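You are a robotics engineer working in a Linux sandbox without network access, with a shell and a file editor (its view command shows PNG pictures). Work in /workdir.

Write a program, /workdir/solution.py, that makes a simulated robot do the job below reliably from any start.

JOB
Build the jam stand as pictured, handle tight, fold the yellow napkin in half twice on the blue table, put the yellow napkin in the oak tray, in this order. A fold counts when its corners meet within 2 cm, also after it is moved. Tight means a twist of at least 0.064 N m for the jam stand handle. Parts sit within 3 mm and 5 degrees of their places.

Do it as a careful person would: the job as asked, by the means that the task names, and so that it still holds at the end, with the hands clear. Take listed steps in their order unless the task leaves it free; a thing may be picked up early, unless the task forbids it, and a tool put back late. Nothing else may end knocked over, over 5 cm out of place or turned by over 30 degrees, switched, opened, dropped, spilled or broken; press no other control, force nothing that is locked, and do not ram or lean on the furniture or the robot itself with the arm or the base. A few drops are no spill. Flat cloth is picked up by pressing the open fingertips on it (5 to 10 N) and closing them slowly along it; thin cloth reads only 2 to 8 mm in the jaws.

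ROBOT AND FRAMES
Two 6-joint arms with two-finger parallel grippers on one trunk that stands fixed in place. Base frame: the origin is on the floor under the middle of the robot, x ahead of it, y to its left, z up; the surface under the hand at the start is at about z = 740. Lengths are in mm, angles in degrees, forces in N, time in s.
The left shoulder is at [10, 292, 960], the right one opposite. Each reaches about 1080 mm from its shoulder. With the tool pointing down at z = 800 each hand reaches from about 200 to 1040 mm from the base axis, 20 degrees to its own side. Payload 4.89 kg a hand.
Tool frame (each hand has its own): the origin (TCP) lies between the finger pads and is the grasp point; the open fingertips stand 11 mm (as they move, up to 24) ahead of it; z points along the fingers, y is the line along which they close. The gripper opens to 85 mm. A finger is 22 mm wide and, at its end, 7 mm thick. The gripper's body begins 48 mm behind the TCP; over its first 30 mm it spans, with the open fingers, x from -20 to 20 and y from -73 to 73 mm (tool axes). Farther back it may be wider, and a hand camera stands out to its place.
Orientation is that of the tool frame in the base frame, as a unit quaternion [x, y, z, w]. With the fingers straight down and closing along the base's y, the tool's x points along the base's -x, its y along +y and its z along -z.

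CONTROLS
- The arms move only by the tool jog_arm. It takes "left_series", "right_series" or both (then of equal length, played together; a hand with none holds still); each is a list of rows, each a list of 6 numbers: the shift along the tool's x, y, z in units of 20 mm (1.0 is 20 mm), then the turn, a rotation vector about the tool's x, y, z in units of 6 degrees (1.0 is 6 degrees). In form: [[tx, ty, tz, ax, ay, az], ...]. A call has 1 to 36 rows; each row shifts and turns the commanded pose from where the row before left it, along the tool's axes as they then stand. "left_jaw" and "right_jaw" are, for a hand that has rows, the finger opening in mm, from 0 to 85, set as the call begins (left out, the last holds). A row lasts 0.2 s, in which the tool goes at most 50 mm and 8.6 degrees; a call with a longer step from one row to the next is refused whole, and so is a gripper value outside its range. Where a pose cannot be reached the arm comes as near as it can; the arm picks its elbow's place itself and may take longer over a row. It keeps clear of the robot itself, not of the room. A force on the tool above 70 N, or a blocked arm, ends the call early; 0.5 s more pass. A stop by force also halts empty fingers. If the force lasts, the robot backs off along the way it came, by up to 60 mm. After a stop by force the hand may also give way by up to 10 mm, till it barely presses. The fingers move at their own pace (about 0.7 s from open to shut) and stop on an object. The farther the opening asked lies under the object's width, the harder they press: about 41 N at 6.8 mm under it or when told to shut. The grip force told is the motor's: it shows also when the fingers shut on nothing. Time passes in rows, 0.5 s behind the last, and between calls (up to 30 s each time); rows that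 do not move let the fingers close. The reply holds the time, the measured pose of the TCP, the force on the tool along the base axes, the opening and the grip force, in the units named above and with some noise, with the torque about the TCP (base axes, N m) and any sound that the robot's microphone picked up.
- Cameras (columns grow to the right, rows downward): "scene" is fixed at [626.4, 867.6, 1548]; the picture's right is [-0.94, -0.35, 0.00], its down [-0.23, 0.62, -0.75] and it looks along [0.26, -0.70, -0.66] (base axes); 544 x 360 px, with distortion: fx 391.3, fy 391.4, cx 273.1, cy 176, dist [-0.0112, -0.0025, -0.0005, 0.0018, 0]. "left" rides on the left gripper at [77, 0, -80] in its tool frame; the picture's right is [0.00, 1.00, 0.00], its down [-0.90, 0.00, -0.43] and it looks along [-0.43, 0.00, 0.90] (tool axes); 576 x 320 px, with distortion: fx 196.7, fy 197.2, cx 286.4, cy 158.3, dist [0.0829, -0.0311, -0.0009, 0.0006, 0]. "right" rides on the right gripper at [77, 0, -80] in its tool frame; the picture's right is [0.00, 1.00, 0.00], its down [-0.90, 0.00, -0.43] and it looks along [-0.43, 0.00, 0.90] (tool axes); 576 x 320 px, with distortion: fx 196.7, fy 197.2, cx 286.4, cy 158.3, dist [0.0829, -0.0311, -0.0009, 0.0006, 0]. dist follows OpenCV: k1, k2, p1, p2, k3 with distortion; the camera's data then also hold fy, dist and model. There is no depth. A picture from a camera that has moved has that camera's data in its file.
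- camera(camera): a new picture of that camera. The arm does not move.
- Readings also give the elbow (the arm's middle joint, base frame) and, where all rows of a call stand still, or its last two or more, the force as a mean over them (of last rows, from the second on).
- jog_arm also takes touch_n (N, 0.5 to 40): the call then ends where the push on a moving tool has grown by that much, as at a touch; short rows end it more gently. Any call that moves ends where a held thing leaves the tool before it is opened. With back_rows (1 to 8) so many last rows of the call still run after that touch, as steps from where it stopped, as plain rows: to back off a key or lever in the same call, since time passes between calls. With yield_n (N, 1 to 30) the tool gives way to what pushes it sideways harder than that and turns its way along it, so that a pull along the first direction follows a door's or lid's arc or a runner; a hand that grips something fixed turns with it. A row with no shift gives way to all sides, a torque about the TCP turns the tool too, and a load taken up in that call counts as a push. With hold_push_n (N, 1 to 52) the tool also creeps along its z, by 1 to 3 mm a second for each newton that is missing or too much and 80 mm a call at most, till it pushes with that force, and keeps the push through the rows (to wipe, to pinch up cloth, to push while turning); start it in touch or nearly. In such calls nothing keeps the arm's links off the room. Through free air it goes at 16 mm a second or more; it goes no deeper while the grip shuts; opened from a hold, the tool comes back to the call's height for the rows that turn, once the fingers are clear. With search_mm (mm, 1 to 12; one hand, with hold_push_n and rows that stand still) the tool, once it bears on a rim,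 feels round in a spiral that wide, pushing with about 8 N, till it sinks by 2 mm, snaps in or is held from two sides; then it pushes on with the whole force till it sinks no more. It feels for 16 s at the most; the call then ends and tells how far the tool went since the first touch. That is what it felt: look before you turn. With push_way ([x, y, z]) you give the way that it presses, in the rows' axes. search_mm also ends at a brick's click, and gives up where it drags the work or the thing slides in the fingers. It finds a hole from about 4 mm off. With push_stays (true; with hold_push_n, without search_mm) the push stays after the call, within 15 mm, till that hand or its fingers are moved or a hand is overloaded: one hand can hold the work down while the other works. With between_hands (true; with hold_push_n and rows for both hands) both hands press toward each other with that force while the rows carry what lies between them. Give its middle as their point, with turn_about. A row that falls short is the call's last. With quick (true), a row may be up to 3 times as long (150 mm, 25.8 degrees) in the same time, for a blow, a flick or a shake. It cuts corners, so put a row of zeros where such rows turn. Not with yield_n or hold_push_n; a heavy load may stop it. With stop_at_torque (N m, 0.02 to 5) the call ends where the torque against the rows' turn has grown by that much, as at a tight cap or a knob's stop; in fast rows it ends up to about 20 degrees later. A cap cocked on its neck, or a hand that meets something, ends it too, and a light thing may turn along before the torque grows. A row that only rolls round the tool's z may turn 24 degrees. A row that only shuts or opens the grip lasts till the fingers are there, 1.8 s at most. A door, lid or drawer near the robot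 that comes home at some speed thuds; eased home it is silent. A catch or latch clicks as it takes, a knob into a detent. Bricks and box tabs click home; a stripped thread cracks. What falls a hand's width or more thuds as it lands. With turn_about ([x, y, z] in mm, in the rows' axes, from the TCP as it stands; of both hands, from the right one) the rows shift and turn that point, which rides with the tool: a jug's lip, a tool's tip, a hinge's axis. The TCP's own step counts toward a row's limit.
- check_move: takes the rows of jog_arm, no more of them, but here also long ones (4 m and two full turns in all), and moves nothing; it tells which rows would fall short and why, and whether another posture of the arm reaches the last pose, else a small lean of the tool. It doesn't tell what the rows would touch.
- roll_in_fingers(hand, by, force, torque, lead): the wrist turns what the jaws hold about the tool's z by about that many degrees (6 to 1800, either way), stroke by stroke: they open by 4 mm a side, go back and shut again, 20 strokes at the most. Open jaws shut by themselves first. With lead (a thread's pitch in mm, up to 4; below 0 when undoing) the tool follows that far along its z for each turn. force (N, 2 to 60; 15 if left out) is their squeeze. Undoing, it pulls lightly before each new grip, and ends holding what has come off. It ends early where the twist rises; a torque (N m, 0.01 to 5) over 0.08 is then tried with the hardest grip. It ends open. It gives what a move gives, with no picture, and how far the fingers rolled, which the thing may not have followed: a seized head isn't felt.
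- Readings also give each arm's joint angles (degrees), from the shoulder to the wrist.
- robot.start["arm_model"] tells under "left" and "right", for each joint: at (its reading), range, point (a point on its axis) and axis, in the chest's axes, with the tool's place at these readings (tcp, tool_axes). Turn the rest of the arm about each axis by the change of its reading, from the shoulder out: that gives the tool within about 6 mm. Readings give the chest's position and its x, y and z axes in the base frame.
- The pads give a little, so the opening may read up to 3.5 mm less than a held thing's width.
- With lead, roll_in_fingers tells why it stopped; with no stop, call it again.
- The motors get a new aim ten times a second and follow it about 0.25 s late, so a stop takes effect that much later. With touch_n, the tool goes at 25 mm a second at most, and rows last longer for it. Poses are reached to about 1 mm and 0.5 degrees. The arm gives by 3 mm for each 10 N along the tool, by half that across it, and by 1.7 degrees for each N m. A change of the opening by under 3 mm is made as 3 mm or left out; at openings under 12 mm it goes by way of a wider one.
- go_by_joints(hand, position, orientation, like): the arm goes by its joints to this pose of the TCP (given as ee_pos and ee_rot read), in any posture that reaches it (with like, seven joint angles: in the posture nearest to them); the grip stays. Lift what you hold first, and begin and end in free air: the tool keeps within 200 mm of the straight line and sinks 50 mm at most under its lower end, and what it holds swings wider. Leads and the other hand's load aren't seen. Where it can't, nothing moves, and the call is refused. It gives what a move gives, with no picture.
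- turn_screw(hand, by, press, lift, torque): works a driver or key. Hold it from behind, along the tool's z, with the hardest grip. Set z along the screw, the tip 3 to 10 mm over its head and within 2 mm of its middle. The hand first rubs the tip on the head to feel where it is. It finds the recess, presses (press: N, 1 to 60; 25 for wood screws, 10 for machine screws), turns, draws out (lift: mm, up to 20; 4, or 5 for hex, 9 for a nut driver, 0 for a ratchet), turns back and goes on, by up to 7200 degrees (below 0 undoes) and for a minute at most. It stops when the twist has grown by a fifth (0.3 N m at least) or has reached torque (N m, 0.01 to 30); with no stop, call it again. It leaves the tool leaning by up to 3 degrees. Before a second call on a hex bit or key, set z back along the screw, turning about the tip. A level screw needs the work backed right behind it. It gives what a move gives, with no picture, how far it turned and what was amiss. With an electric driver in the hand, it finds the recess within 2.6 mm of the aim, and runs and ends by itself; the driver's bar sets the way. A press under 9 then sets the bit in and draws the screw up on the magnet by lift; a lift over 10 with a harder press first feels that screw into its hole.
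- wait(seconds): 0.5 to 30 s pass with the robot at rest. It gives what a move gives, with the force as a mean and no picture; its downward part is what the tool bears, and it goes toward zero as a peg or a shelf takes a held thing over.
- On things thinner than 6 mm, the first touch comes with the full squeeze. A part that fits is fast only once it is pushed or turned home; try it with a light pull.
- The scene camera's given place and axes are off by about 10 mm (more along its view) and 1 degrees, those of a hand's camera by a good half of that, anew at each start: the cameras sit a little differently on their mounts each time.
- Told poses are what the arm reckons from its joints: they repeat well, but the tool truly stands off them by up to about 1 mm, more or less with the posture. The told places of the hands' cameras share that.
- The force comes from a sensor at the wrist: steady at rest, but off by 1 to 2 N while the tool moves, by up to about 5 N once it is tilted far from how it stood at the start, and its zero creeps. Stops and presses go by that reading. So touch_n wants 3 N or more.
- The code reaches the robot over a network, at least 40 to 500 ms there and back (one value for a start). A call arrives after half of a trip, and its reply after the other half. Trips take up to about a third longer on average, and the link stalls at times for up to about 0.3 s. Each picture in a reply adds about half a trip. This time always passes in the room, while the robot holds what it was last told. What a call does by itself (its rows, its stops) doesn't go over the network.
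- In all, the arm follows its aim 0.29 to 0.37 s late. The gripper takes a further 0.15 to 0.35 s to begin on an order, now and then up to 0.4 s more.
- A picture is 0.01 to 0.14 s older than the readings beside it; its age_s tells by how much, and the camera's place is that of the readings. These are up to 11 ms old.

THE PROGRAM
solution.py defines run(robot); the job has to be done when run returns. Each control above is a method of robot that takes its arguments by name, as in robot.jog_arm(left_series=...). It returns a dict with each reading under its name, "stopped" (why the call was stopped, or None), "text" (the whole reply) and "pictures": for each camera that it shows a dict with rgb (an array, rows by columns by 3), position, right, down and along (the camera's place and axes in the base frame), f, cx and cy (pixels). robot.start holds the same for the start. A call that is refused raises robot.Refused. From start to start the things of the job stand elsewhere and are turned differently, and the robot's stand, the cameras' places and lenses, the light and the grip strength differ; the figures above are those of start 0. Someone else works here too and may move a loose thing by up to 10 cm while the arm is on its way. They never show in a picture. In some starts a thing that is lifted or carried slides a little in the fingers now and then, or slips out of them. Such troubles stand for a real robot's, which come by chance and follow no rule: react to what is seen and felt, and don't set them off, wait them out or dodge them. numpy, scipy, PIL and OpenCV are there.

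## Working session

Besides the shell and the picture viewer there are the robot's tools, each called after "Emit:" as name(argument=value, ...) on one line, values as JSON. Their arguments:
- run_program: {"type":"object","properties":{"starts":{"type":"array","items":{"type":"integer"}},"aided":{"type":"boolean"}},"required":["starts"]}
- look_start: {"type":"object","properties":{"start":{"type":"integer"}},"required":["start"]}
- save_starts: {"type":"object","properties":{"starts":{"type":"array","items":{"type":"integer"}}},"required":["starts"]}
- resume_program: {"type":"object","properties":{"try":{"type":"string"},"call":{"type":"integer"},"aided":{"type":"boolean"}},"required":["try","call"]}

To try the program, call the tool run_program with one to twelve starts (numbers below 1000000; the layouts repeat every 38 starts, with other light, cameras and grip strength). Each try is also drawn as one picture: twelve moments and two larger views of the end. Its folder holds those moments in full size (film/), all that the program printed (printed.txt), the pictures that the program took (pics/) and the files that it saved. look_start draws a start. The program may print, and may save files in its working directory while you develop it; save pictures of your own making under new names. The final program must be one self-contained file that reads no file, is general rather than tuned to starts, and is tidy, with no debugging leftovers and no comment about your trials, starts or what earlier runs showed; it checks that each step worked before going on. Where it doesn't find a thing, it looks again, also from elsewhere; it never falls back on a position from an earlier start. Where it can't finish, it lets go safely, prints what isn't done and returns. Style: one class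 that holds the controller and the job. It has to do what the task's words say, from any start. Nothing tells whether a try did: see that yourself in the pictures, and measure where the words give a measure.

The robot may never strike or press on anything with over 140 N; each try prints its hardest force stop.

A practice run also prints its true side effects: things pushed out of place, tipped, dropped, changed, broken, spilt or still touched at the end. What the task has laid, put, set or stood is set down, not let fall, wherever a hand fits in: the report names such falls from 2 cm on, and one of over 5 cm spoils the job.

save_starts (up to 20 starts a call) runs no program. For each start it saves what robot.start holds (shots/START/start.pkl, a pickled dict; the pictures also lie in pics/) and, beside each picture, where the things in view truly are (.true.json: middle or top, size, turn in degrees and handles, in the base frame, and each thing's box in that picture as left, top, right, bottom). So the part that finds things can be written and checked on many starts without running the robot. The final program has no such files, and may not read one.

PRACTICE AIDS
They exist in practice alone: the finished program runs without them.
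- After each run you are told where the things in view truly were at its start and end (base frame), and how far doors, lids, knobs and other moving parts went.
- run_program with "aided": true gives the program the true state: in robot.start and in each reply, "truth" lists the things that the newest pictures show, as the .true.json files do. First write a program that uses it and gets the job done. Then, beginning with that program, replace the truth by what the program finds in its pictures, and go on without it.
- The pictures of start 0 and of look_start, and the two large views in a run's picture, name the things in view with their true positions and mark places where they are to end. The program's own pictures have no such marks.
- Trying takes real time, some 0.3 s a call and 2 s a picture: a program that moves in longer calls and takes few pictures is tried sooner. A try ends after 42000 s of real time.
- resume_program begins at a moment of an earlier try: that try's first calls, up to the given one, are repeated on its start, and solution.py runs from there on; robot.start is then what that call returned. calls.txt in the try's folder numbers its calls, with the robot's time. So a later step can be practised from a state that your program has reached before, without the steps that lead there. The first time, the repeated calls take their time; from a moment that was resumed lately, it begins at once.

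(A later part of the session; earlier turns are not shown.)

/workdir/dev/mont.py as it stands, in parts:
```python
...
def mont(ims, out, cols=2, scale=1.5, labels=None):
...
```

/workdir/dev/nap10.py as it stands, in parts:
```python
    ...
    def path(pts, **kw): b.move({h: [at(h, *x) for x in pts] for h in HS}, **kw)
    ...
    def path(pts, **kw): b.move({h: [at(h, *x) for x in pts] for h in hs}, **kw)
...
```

View /workdir/view/a.png

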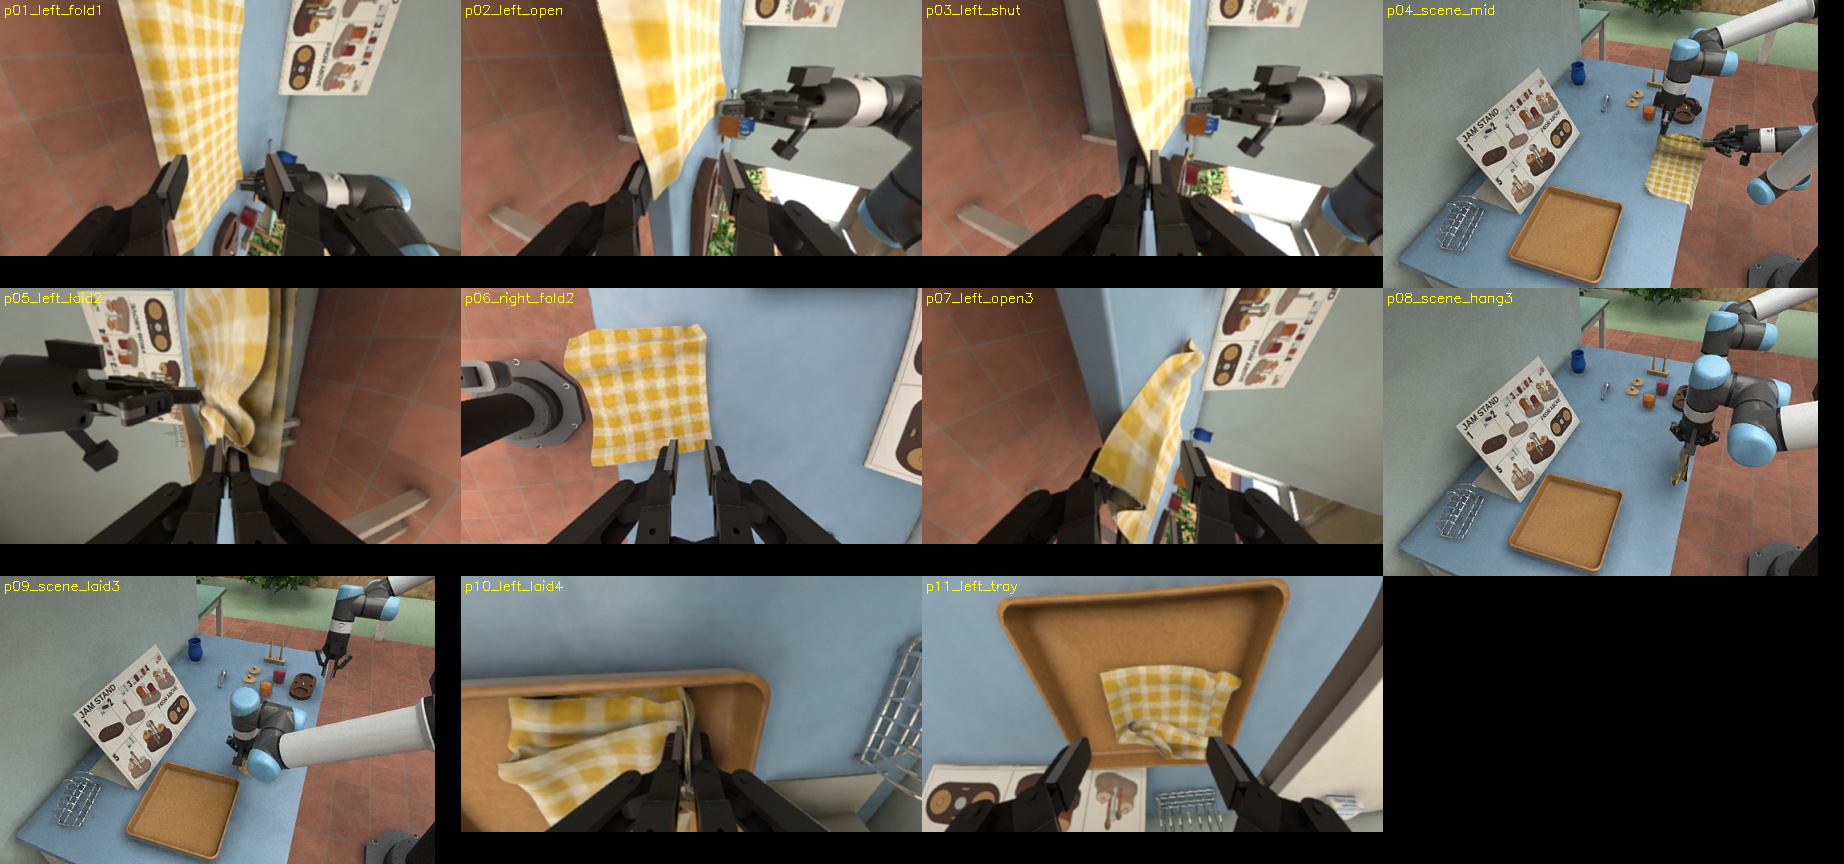

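```bash
cd /workdir && python3 - <<'EOF'
import sys,glob; sys.path.insert(0,'dev'); from mont import *
S=[1,4,8,11]; N=('laid2','fold2','open3')
mont([rd(glob.glob(f'runs/016_start{s}/p*_{n}.pkl')[0]) for s in S for n in N],'view/a.png',3,1,[f'{s} {n}' for s in S for n in N])
EOF
```

```text
(no output)
```

View /workdir/view/a.png

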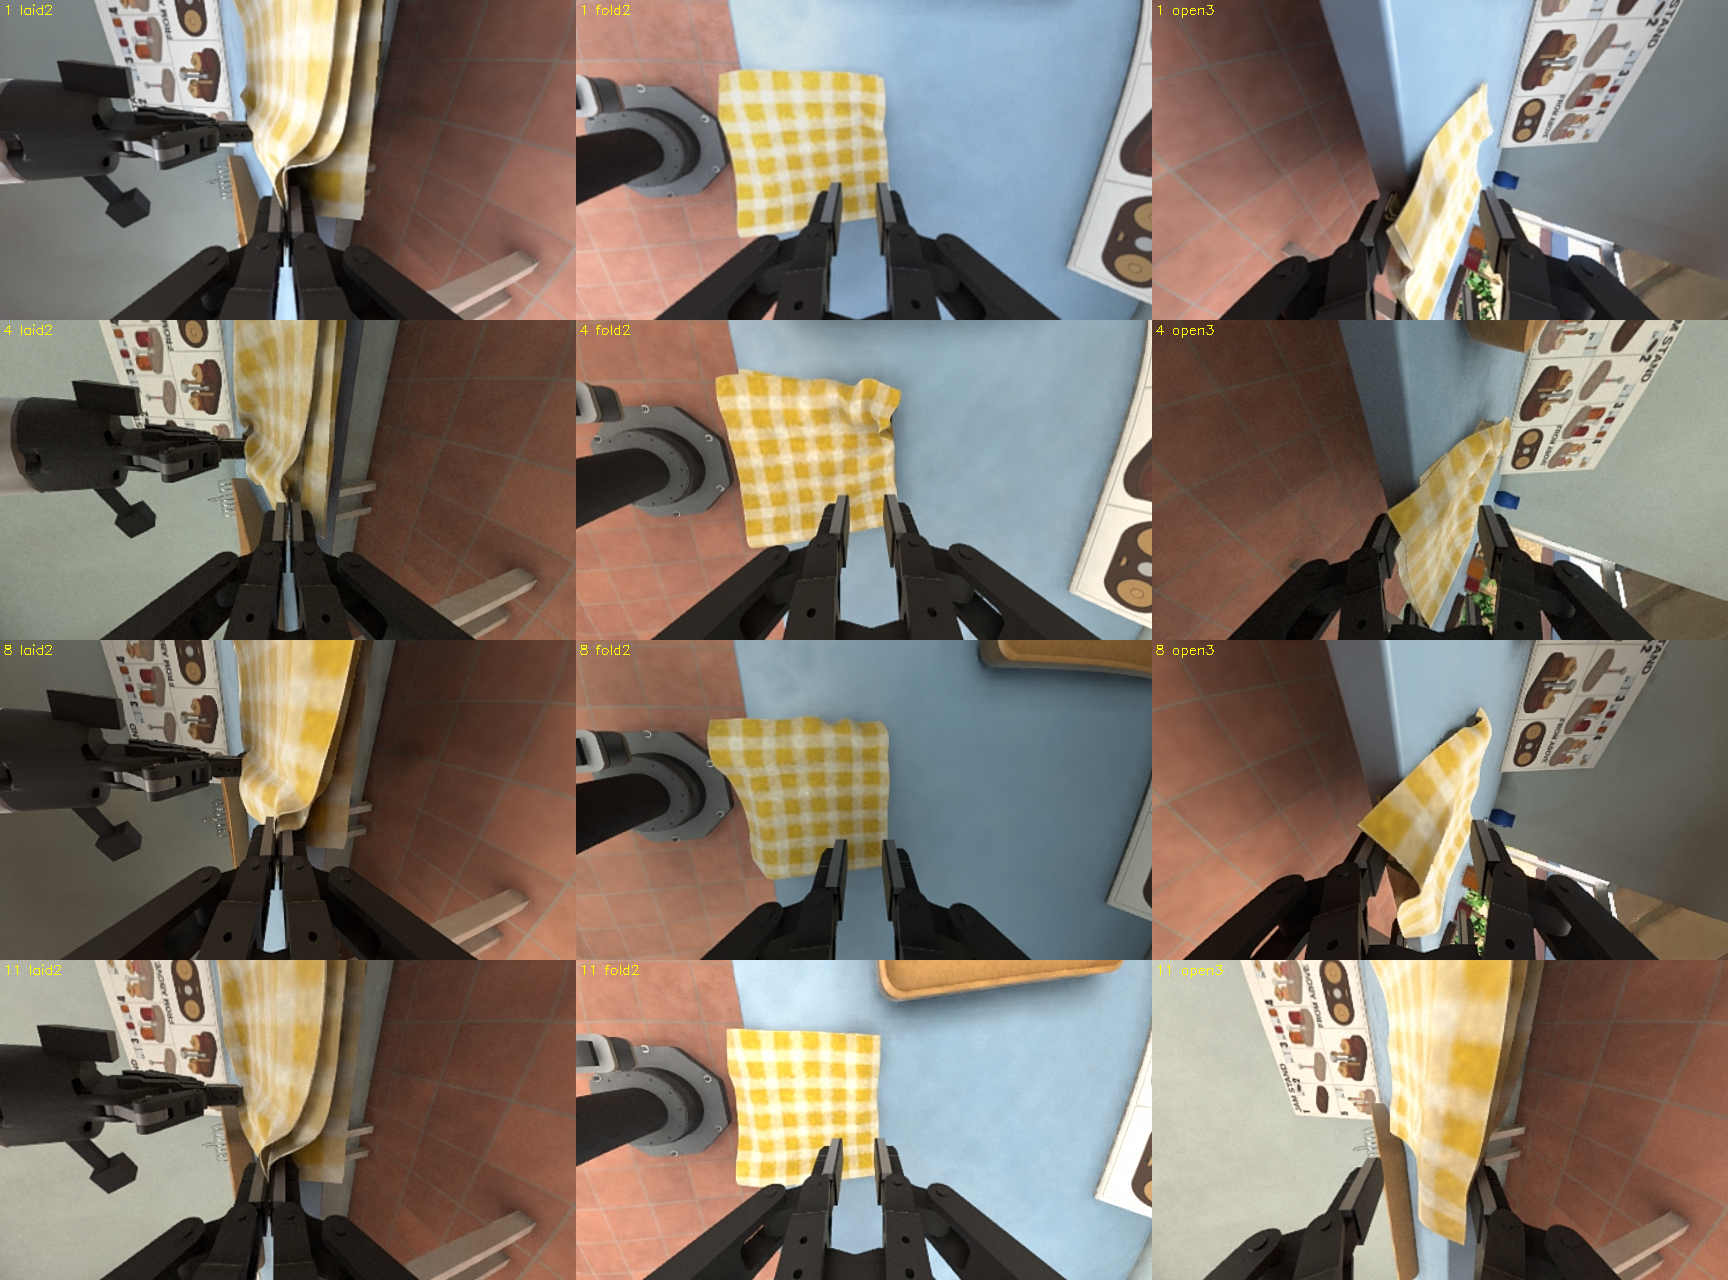

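```bash
cd /workdir && python3 - <<'EOF'
import sys,glob; sys.path.insert(0,'dev'); from mont import *
S=[1,4,8,14,11]
mont([rd(glob.glob(f'runs/016_start{s}/p*_tray.pkl')[0]) for s in S]+[rd(glob.glob(f'runs/016_start11/p*_laid4.pkl')[0])],'view/a.png',3,.9,[f'{s}' for s in S]+['11 laid'])
EOF
grep pinch runs/016_start0/log.txt | cut -c1-170
```

```text
L pinch err [0.2 0.  1. ] 0.3 t 14.1 [815.9, 182.6, 765.3] F [-1.85, 0.24, 8.04] T [0.06, 0.01, -0.01] w 2.4 3.5  
R pinch err [0.4 0.3 1.3] 0.5 t 14.1 [854.8, -133.7, 764.8] F [0.08, 0.52, 8.33] T [-0.1, 0.05, 0.01] w 2.4 4.4  
L pinch err [-0.1 -0.3 -1.7] 0.1 t 36.7 [577.9, -138.3, 750.7] F [0.62, 0.45, -1.8] T [-0.04, -0.32, 0.06] w 2.1 40.5  
L pinch err [0.5 0.3 0.3] 0.4 t 63.1 [577.5, 196.2, 754.3] F [0.58, 0.02, -1.6] T [-0.09, -0.2, 0.03] w 3.6 40.8  
R pinch err [ 0.9  0.9 -0.3] 0.3 t 63.1 [577.2, 52.4, 754.3] F [-2.12, -3.22, 1.98] T [0.12, 0.18, 0.31] w 2.7 40.8  
```

View /workdir/view/a.png

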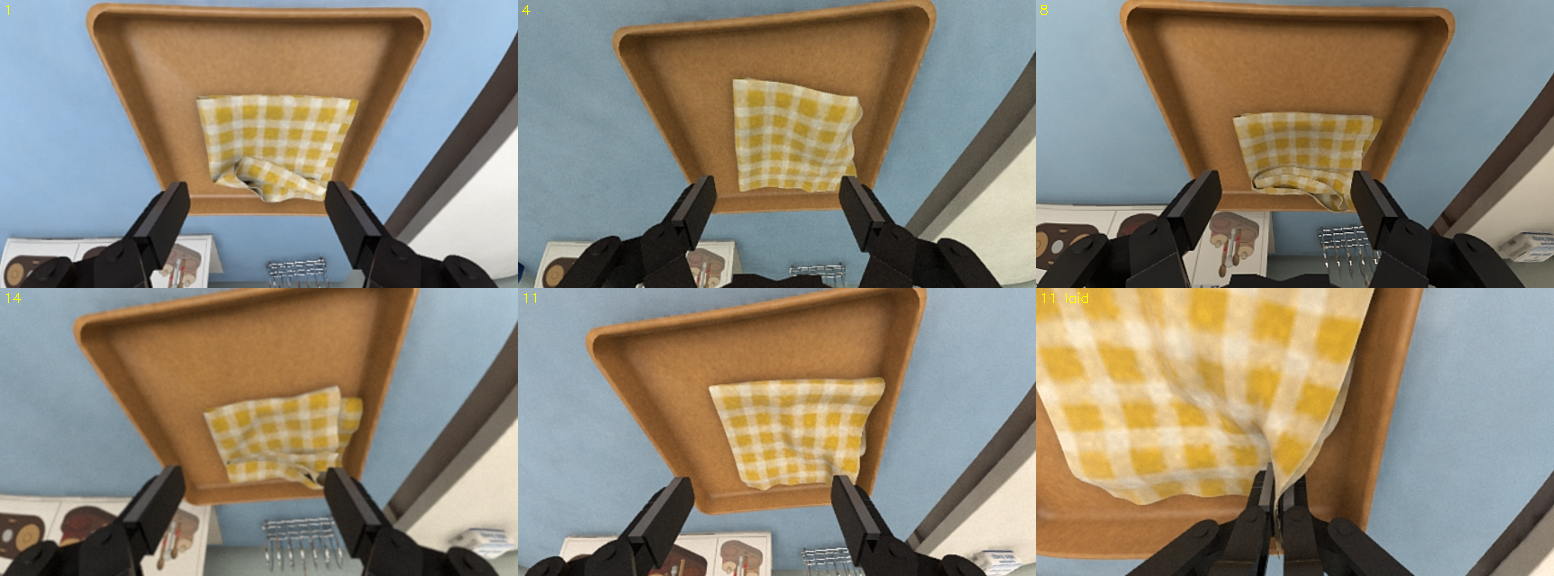

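```bash
cd /workdir; ls; ls dev
```

```text
__pycache__
dev
pics
runs
shots
solution.py
start0
view
base.py
crop.py
dry.py
e1.py
e10.py
e2.py
e3.py
e4.py
e5.py
e6.py
e7.py
e8.py
e9.py
jam6.py
kin.py
mont.py
nap10.py
nap6.py
nap7.py
nap8.py
nap9.py
r.sh
reach.py
res.sh
sheet.py
show.sh
```

```bash
cd /workdir; cat dev/base.py; cat dev/nap10.py; cat dev/e10.py
```

```text
import numpy as np, cv2, pickle
from scipy.spatial.transform import Rotation as Rot
DOWN = np.diag([-1.0, 1.0, -1.0]); UP = np.array([0, 0, 1.])
def rz(a): return Rot.from_euler('z', a, degrees=True).as_matrix()
def ry(a): return Rot.from_euler('y', a, degrees=True).as_matrix()
def rx(a): return Rot.from_euler('x', a, degrees=True).as_matrix()
def rv(v, a): return Rot.from_rotvec(np.array(v, float)/np.linalg.norm(v)*a, degrees=True).as_matrix()
np.set_printoptions(precision=1, suppress=True, linewidth=200)
LOG = open('log.txt', 'w', buffering=1)
def log(*a): print(*a, file=LOG)
class B:
    def __init__(s, robot):
        s.r = robot; s.last = robot.start; s.got = robot.start; s.n = 0
        s.cmd = {h: s.aim(h) for h in ('left', 'right')}
    def pose(s, h):
        return np.array(s.last[h+'_ee_pos'], float), Rot.from_quat(s.last[h+'_ee_rot']).as_matrix()
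    def aim(s, h):
        p, R = s.pose(h); f = R.T @ np.array(s.last[h+'_force'])
        if np.linalg.norm(f) < 3: f = f*0
        return p - R @ (f*[.15, .15, .3]), R
    def move(s, ways, jaw=None, step=40., turn=8., hold=0, tag='', **kw):
        hs = list(ways); cur = {h: s.cmd[h] for h in hs}; rows = {h: [] for h in hs}
        for k in range(len(ways[hs[0]])):
            n = 1; seg = {}
            for h in hs:
                p, R = cur[h]; q, Q = ways[h][k]; q = np.array(q, float); Q = R if Q is None else Q
                w = Rot.from_matrix(R.T @ Q).as_rotvec(degrees=True); seg[h] = (q-p, w); cur[h] = (q, Q, R)
                n = max(n, int(np.ceil(max(np.linalg.norm(q-p)/step, np.linalg.norm(w)/turn) - 1e-6)))
            for h in hs:
                d, w = seg[h]; R = cur[h][2]; dR = Rot.from_rotvec(w/n, degrees=True).as_matrix(); cur[h] = cur[h][:2]
                for i in range(n):
                    rows[h].append([float(v) for v in np.r_[R.T@d/n/20, w/n/6]]); R = R@dR
        for h in hs: rows[h] += [[0.]*6]*hold
        for i in range(0, len(rows[hs[0]]), 36):
            a = {h+'_series': rows[h][i:i+36] for h in hs}
            if jaw is not None:
                for h in hs: a[h+'_jaw'] = jaw[h] if isinstance(jaw, dict) else jaw
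            s.last = s.r.jog_arm(**a, **kw)
            if s.last['stopped']: break
        for h in hs:
            p, R = s.aim(h); err = p - cur[h][0]; ang = np.degrees(Rot.from_matrix(R @ cur[h][1].T).magnitude())
            bad = s.last['stopped'] or 'hold_push_n' in kw or np.linalg.norm(err) > 3 or ang > 2
            s.cmd[h] = (p, R if ang > 1.5 else cur[h][1]) if bad else cur[h]
            s.say(h, '%s err %s %.1f' % (tag, err, ang))
        return s.last
    def go(s, h, p, R=None, **kw): return s.move({h: [(p, R)]}, **kw)
    def still(s, hs, n=3, **kw):
        hs = [hs] if isinstance(hs, str) else hs
        return s.move({h: [s.cmd[h]] for h in hs}, hold=n-1, **kw)
    def say(s, h, t=''):
        l = s.last
        log(h[0].upper(), t, 't', l['time_s'], l[h+'_ee_pos'], 'F', l.get(h+'_mean force', l[h+'_force']), 'T', l[h+'_torque'], 'w', l[h+'_width'], l[h+'_gripper_force'], (l['stopped'] or '').replace('\n', ' ')[:70], s.extra())
    def extra(s):
        return [x for x in s.last['text'].split('\n') if not x.startswith(('left_', 'right_', 'chest', 'time_s', 'left joints', 'right joints', 'stopped'))] or ''
    def snap(s, c, name=''):
        got = s.r.camera(camera=c); s.n += 1; s.got = got
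        d = dict(got['pictures'][c]); d['reply'] = {k: v for k, v in s.last.items() if k != 'pictures'}
        d['truth'] = got.get('truth')
        pickle.dump(d, open('p%02d_%s_%s.pkl' % (s.n, c, name), 'wb'))
        return d
    def thing(s, name): return [t for t in s.got.get('truth') or [] if t['name'] == name]
    def nap(s):
        for t in s.thing('yellow napkin'):
            log('NAP', t['own_corners'], t['top_z'], t['lies_open']); return np.array(t['own_corners'])
def tipz(w): return np.interp(w, [0, 20, 40, 60, 85], [24.5, 24, 22.5, 19, 11])
STARTS = {(554.7, 82.4): 0, (542.6, 140.2): 1, (706.5, 256.8): 2, (622.7, 186.1): 3, (577.7, 197.0): 4, (536.0, 163.5): 5, (610.4, 135.9): 6, (587.1, 142.1): 7, (551.0, 103.2): 8, (616.3, 210.7): 9, (545.3, 130.1): 10, (642.8, 183.2): 11, (550.8, 105.9): 12, (551.9, 98.2): 13, (540.4, 145.5): 14, (533.1, 172.2): 15, (674.0, 182.8): 16, (553.6, 86.8): 17, (615.3, 127.4): 18, (647.2, 140.7): 19, (551.6, 102.4): 20, (662.3, 221.1): 21, (554.8, 79.8): 22, (601.2, 160.9): 23, (542.6, 141.5): 24, (542.2, 142.6): 25, (537.6, 158.5): 26, (651.0, 225.2): 27, (591.9, 147.5): 28, (540.2, 149.1): 29, (531.4, 178.0): 30, (625.5, 185.0): 31, (606.2, 134.3): 32, (537.1, 162.5): 33, (639.0, 101.0): 34, (551.9, 95.0): 35, (580.5, 181.2): 36, (668.8, 233.5): 37, (535.7, 165.2): 38, (548.6, 116.7): 39}
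def which(robot):
    p = robot.start['left_ee_pos']; return STARTS[min(STARTS, key=lambda k: abs(k[0]-p[0]) + abs(k[1]-p[1]))]
HS = ['left', 'right']; SG = {'left': 1, 'right': -1}; XE = 605
def tcp(pt, R, w=0): return np.array(pt, float) - R @ np.array([0, 0, tipz(w)]), R
def spread(c): return max(np.linalg.norm(a-b) for a in c for b in c)
def res(b, name, cam='left'):
    b.pic = b.snap(cam, name); c = b.nap()
    if c is None: log('RES', name, 'not seen'); return
    d = (c - c[2]); t = b.thing('yellow napkin')[0]
    log('RES %-6s %3.0f  C%s A%s B%s D%s top %d %.2f' % (name, spread(c), c[2].round().astype(int), d[0].round().astype(int), d[1].round().astype(int), d[3].round().astype(int), t['top_z'], t['lies_open'])); return c.astype(float)
def pinch(b, P, R, W, F, top=70):
    hs = list(P)
    b.move({h: [tcp(P[h] + top*UP, R[h], W), tcp(P[h] + 4*UP, R[h], W)] for h in hs}, jaw=W, step=30)
    b.still(hs, 4, hold_push_n=F, tag='press')
    b.still(hs, 4, jaw=0, hold_push_n=F, tag='pinch')
R0 = {h: rz(-SG[h]*90) @ DOWN for h in HS}
def fold1(b, over, Y=25, tl=25):
    A, Bc, C, D = b.nap().astype(float)
    ex = (D-A+C-Bc); ex /= np.linalg.norm(ex); ey = np.cross(UP, ex); yaw = np.degrees(np.arctan2(ex[1], ex[0]))
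    mid = (A+Bc+C+D)/4; half = np.linalg.norm(A+D-Bc-C)/4 - 16; L = np.linalg.norm(D+C-A-Bc)/4
    b.move({h: [(np.array([780, 25 + SG[h]*220, 950]), R0[h])] for h in HS})
    pinch(b, {h: mid + SG[h]*half*ey for h in HS}, {h: rz(yaw) @ R0[h] for h in HS}, 30, 8)
    def at(h, c, z, a, t): return tcp(np.r_[c[:2], 741 + z] + SG[h]*half*rz(a)[:, 1], rz(a) @ ry(t) @ R0[h])
    def path(pts, **kw): b.move({h: [at(h, *x) for x in pts] for h in HS}, **kw)
    end = XE - over + L - 16
    path([(mid, 20, yaw, 0), (mid, L + 10, yaw, 0), ([XE - 30, Y], L + 10, 0, 0)], step=25, hold=2)
    path([([XE - 30, Y], L - 80, 0, 0), ([XE + 20, Y], L - 95, 0, tl*.3), ([XE + 85, Y], 45, 0, tl*.8), ([end, Y], 10, 0, tl)], step=15)
    return np.array([end, Y - half, 741]), half, L
def faces(b, Y, R, name, W=50):
    way = {}
    for h in Y:
        n = R[h][:, 1]*np.sign(R[h][2, 1]); x = XE - 4 - 11*abs(R[h][0, 0])
        way[h] = [tcp(np.array([px, Y[h], z]) + n*W/2, R[h], W) for px, z in ((545, 760), (555, 708), (x, 708), (x, 730))]
    b.move(way, jaw=W, step=30); res(b, name)
    b.move({h: [tcp([XE - 4 - 11*abs(R[h][0, 0]), Y[h], 744], R[h])] for h in Y}, jaw=0, step=4, hold=2, tag='pinch')
def fold2(b, E, half, L, over, peak=105, rel=0, inset=16, slack=8, tl=25):
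    Y = E[1] + half
    hs = HS if rel else ['left']
    b.still(hs, 3, jaw=25)
    b.move({h: [(b.cmd[h][0] - 25*b.cmd[h][1][:, 2] + 10*UP, None), (b.cmd[h][0] + 90*UP, None)] for h in hs}, step=30)
    Rf = ry(-70) @ R0['left']
    b.move({'left': [([640, 130, 860], ry(-30) @ R0['left']), ([560, 60, 830], ry(-60) @ R0['left'])]}, jaw=60); c = res(b, 'fold1')
    if rel: pinch(b, {'right': E + [rel, 0, 0]}, {'right': R0['right']}, 36, 8, top=40); E = E + [rel, 0, 0]
    y0 = (c[1, 1] + c[2, 1])/2 + inset; y1 = (c[0, 1] + c[3, 1])/2 - inset
    faces(b, {'left': y0}, {'left': Rf}, 'open'); res(b, 'shut')
    way = {'left': [], 'right': []}; N = 12
    for k in range(1, N + 1):
        a = 180*k/N; u = (1 - np.cos(np.radians(a)))/2; z = peak*np.sin(np.radians(a)); s = np.sin(np.radians(a))
        way['left'].append(tcp([XE - 4, y0 + (y1 - y0)*u, 744 + z + 9*k/N], Rf @ rz(-a)))
        way['right'].append(tcp([E[0] - slack*s, E[1] + 2*half*u, 751 + z], rv([1, -1, 0], 12*u) @ ry(0 if rel else tl*max(0, 1 - k/4)) @ rz(-a) @ R0['right']))
    b.move({h: way[h][:6] for h in HS}, step=20); res(b, 'mid', 'scene')
    b.move({h: way[h][6:] for h in HS}, step=20); res(b, 'laid2')
    b.still(HS, 3, jaw={'left': 20, 'right': 22})
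    b.move({'left': [(b.cmd['left'][0] + [-45, 0, 0], None), (b.cmd['left'][0] + [-50, 0, 60], None)], 'right': [(b.cmd['right'][0] + 30*UP, None), (b.cmd['right'][0] + [-40, -60, 100], None)]}, step=15)
    return res(b, 'fold2', 'right')
def carry(b, c, two=True, q=20, hl=70, turn=0):
    tray = [x for x in b.r.start['truth'] if x['name'] == 'napkin tray'][0]
    tc = np.array(tray['top']); ta = (tray['yaw'] + 45) % 90 - 45
    y = c[:, 1].mean(); off = {'left': 88 - q, 'right': -88 + 24}; Y = y - 88; hs = HS if two else ['left']
    def at(h, x, y, z, p, a=0): return tcp(np.array([x, y, z]) + off[h]*rz(a)[:, 1], rz(a) @ ry(-p) @ rx(-SG[h]*14*two) @ R0[h])
    def path(pts, **kw): b.move({h: [at(h, *x) for x in pts] for h in hs}, **kw)
    Rb = b.cmd['left'][1]; Rl = ry(-65) @ R0['left']
    b.move({'left': [([530, y, 820], Rl @ rz(-90*(2 - two))), ([530, y, 820], Rl @ rz(-180*(1 - two)))], 'right': [([640, -60, 880], DOWN), ([560, -150, 880], ry(-45) @ R0['right'])]}, jaw=50, turn=8)
    faces(b, {h: Y + off[h] for h in hs}, {h: at(h, 0, 0, 0, 65)[1] if two else Rb for h in hs}, 'open3')
    G = tc + rz(ta) @ [88 - 12, 88 - q + 8, 0]; d = rz(42 + ta)[:, 0]
    lean = np.degrees(np.arcsin(np.clip((np.hypot(*(G - [60, 420, 0])[:2]) - 880)/242, 0, .5))); Rt = ry(-lean) @ rz(ta) @ R0['left']
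    if two:
        path([(XE - 5, Y, 790, 50), (XE + 20, Y, 915, 10), (XE + 20, Y, 915, 0)], step=20, hold=2); res(b, 'hang3', 'scene')
        path([(XE + 30, Y, 890, 0), (XE + 75, Y, 850, 0), (XE + 160, Y, 785, 0), (XE + 190, Y, 760, 0)], step=20)
        b.still('right', 3, jaw=22); b.move({'right': [(b.cmd['right'][0] + [10, 0, 60], None), ([600, -200, 900], None)]}, step=30); res(b, 'laid3', 'scene')
        S = np.array([XE + 190, Y + off['left'], 741]); way = [tcp(S + [5, 25, hl], R0['left'])]
    else:
        S = np.array([XE - 5, Y + off['left'], 741]); Rf = ry(-45) @ R0['right']
        way = [tcp(S + [-25, 15, 30], Rf), tcp(S + [-25, 60, hl], rz(-30) @ Rf)]; Rt = ry(-lean) @ rz(ta) @ DOWN
        G = tc + rz(ta) @ [88 - q + 8, 88 - 12, 0]; d = rz(48 + ta)[:, 0]
    b.move({'left': way + [tcp(G - 170*d + (hl - 4)*UP, Rt), tcp(G - 90*d + 30*UP, Rt), tcp(G + 8*UP, Rt)]}, step=15); res(b, 'laid4')
    b.move({'left': [tcp(G + 8*UP + 6*d, Rt, 20)]}, jaw=20, hold=3)
    b.move({'left': [tcp(G + 70*UP + 12*d, Rt, 20), (tc + [-40, 0, 130], ry(-10) @ DOWN)]}, step=20)
    b.still('left', 3, jaw=85); res(b, 'tray')
def run(robot):
    b = B(robot)
    v = {0: (28, {}, {}), 1: (28, dict(peak=125), {}), 4: (22, dict(peak=85, rel=-2), {}), 8: (34, dict(rel=4, slack=15), dict(q=30)), 11: (28, dict(slack=0), dict(two=False)), 14: (28, dict(inset=24), dict(hl=85))}[which(robot)]
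    log('VAR', v); E, half, L = fold1(b, v[0]); c = fold2(b, E, half, L, v[0], **v[1]); carry(b, c, **v[2])
```

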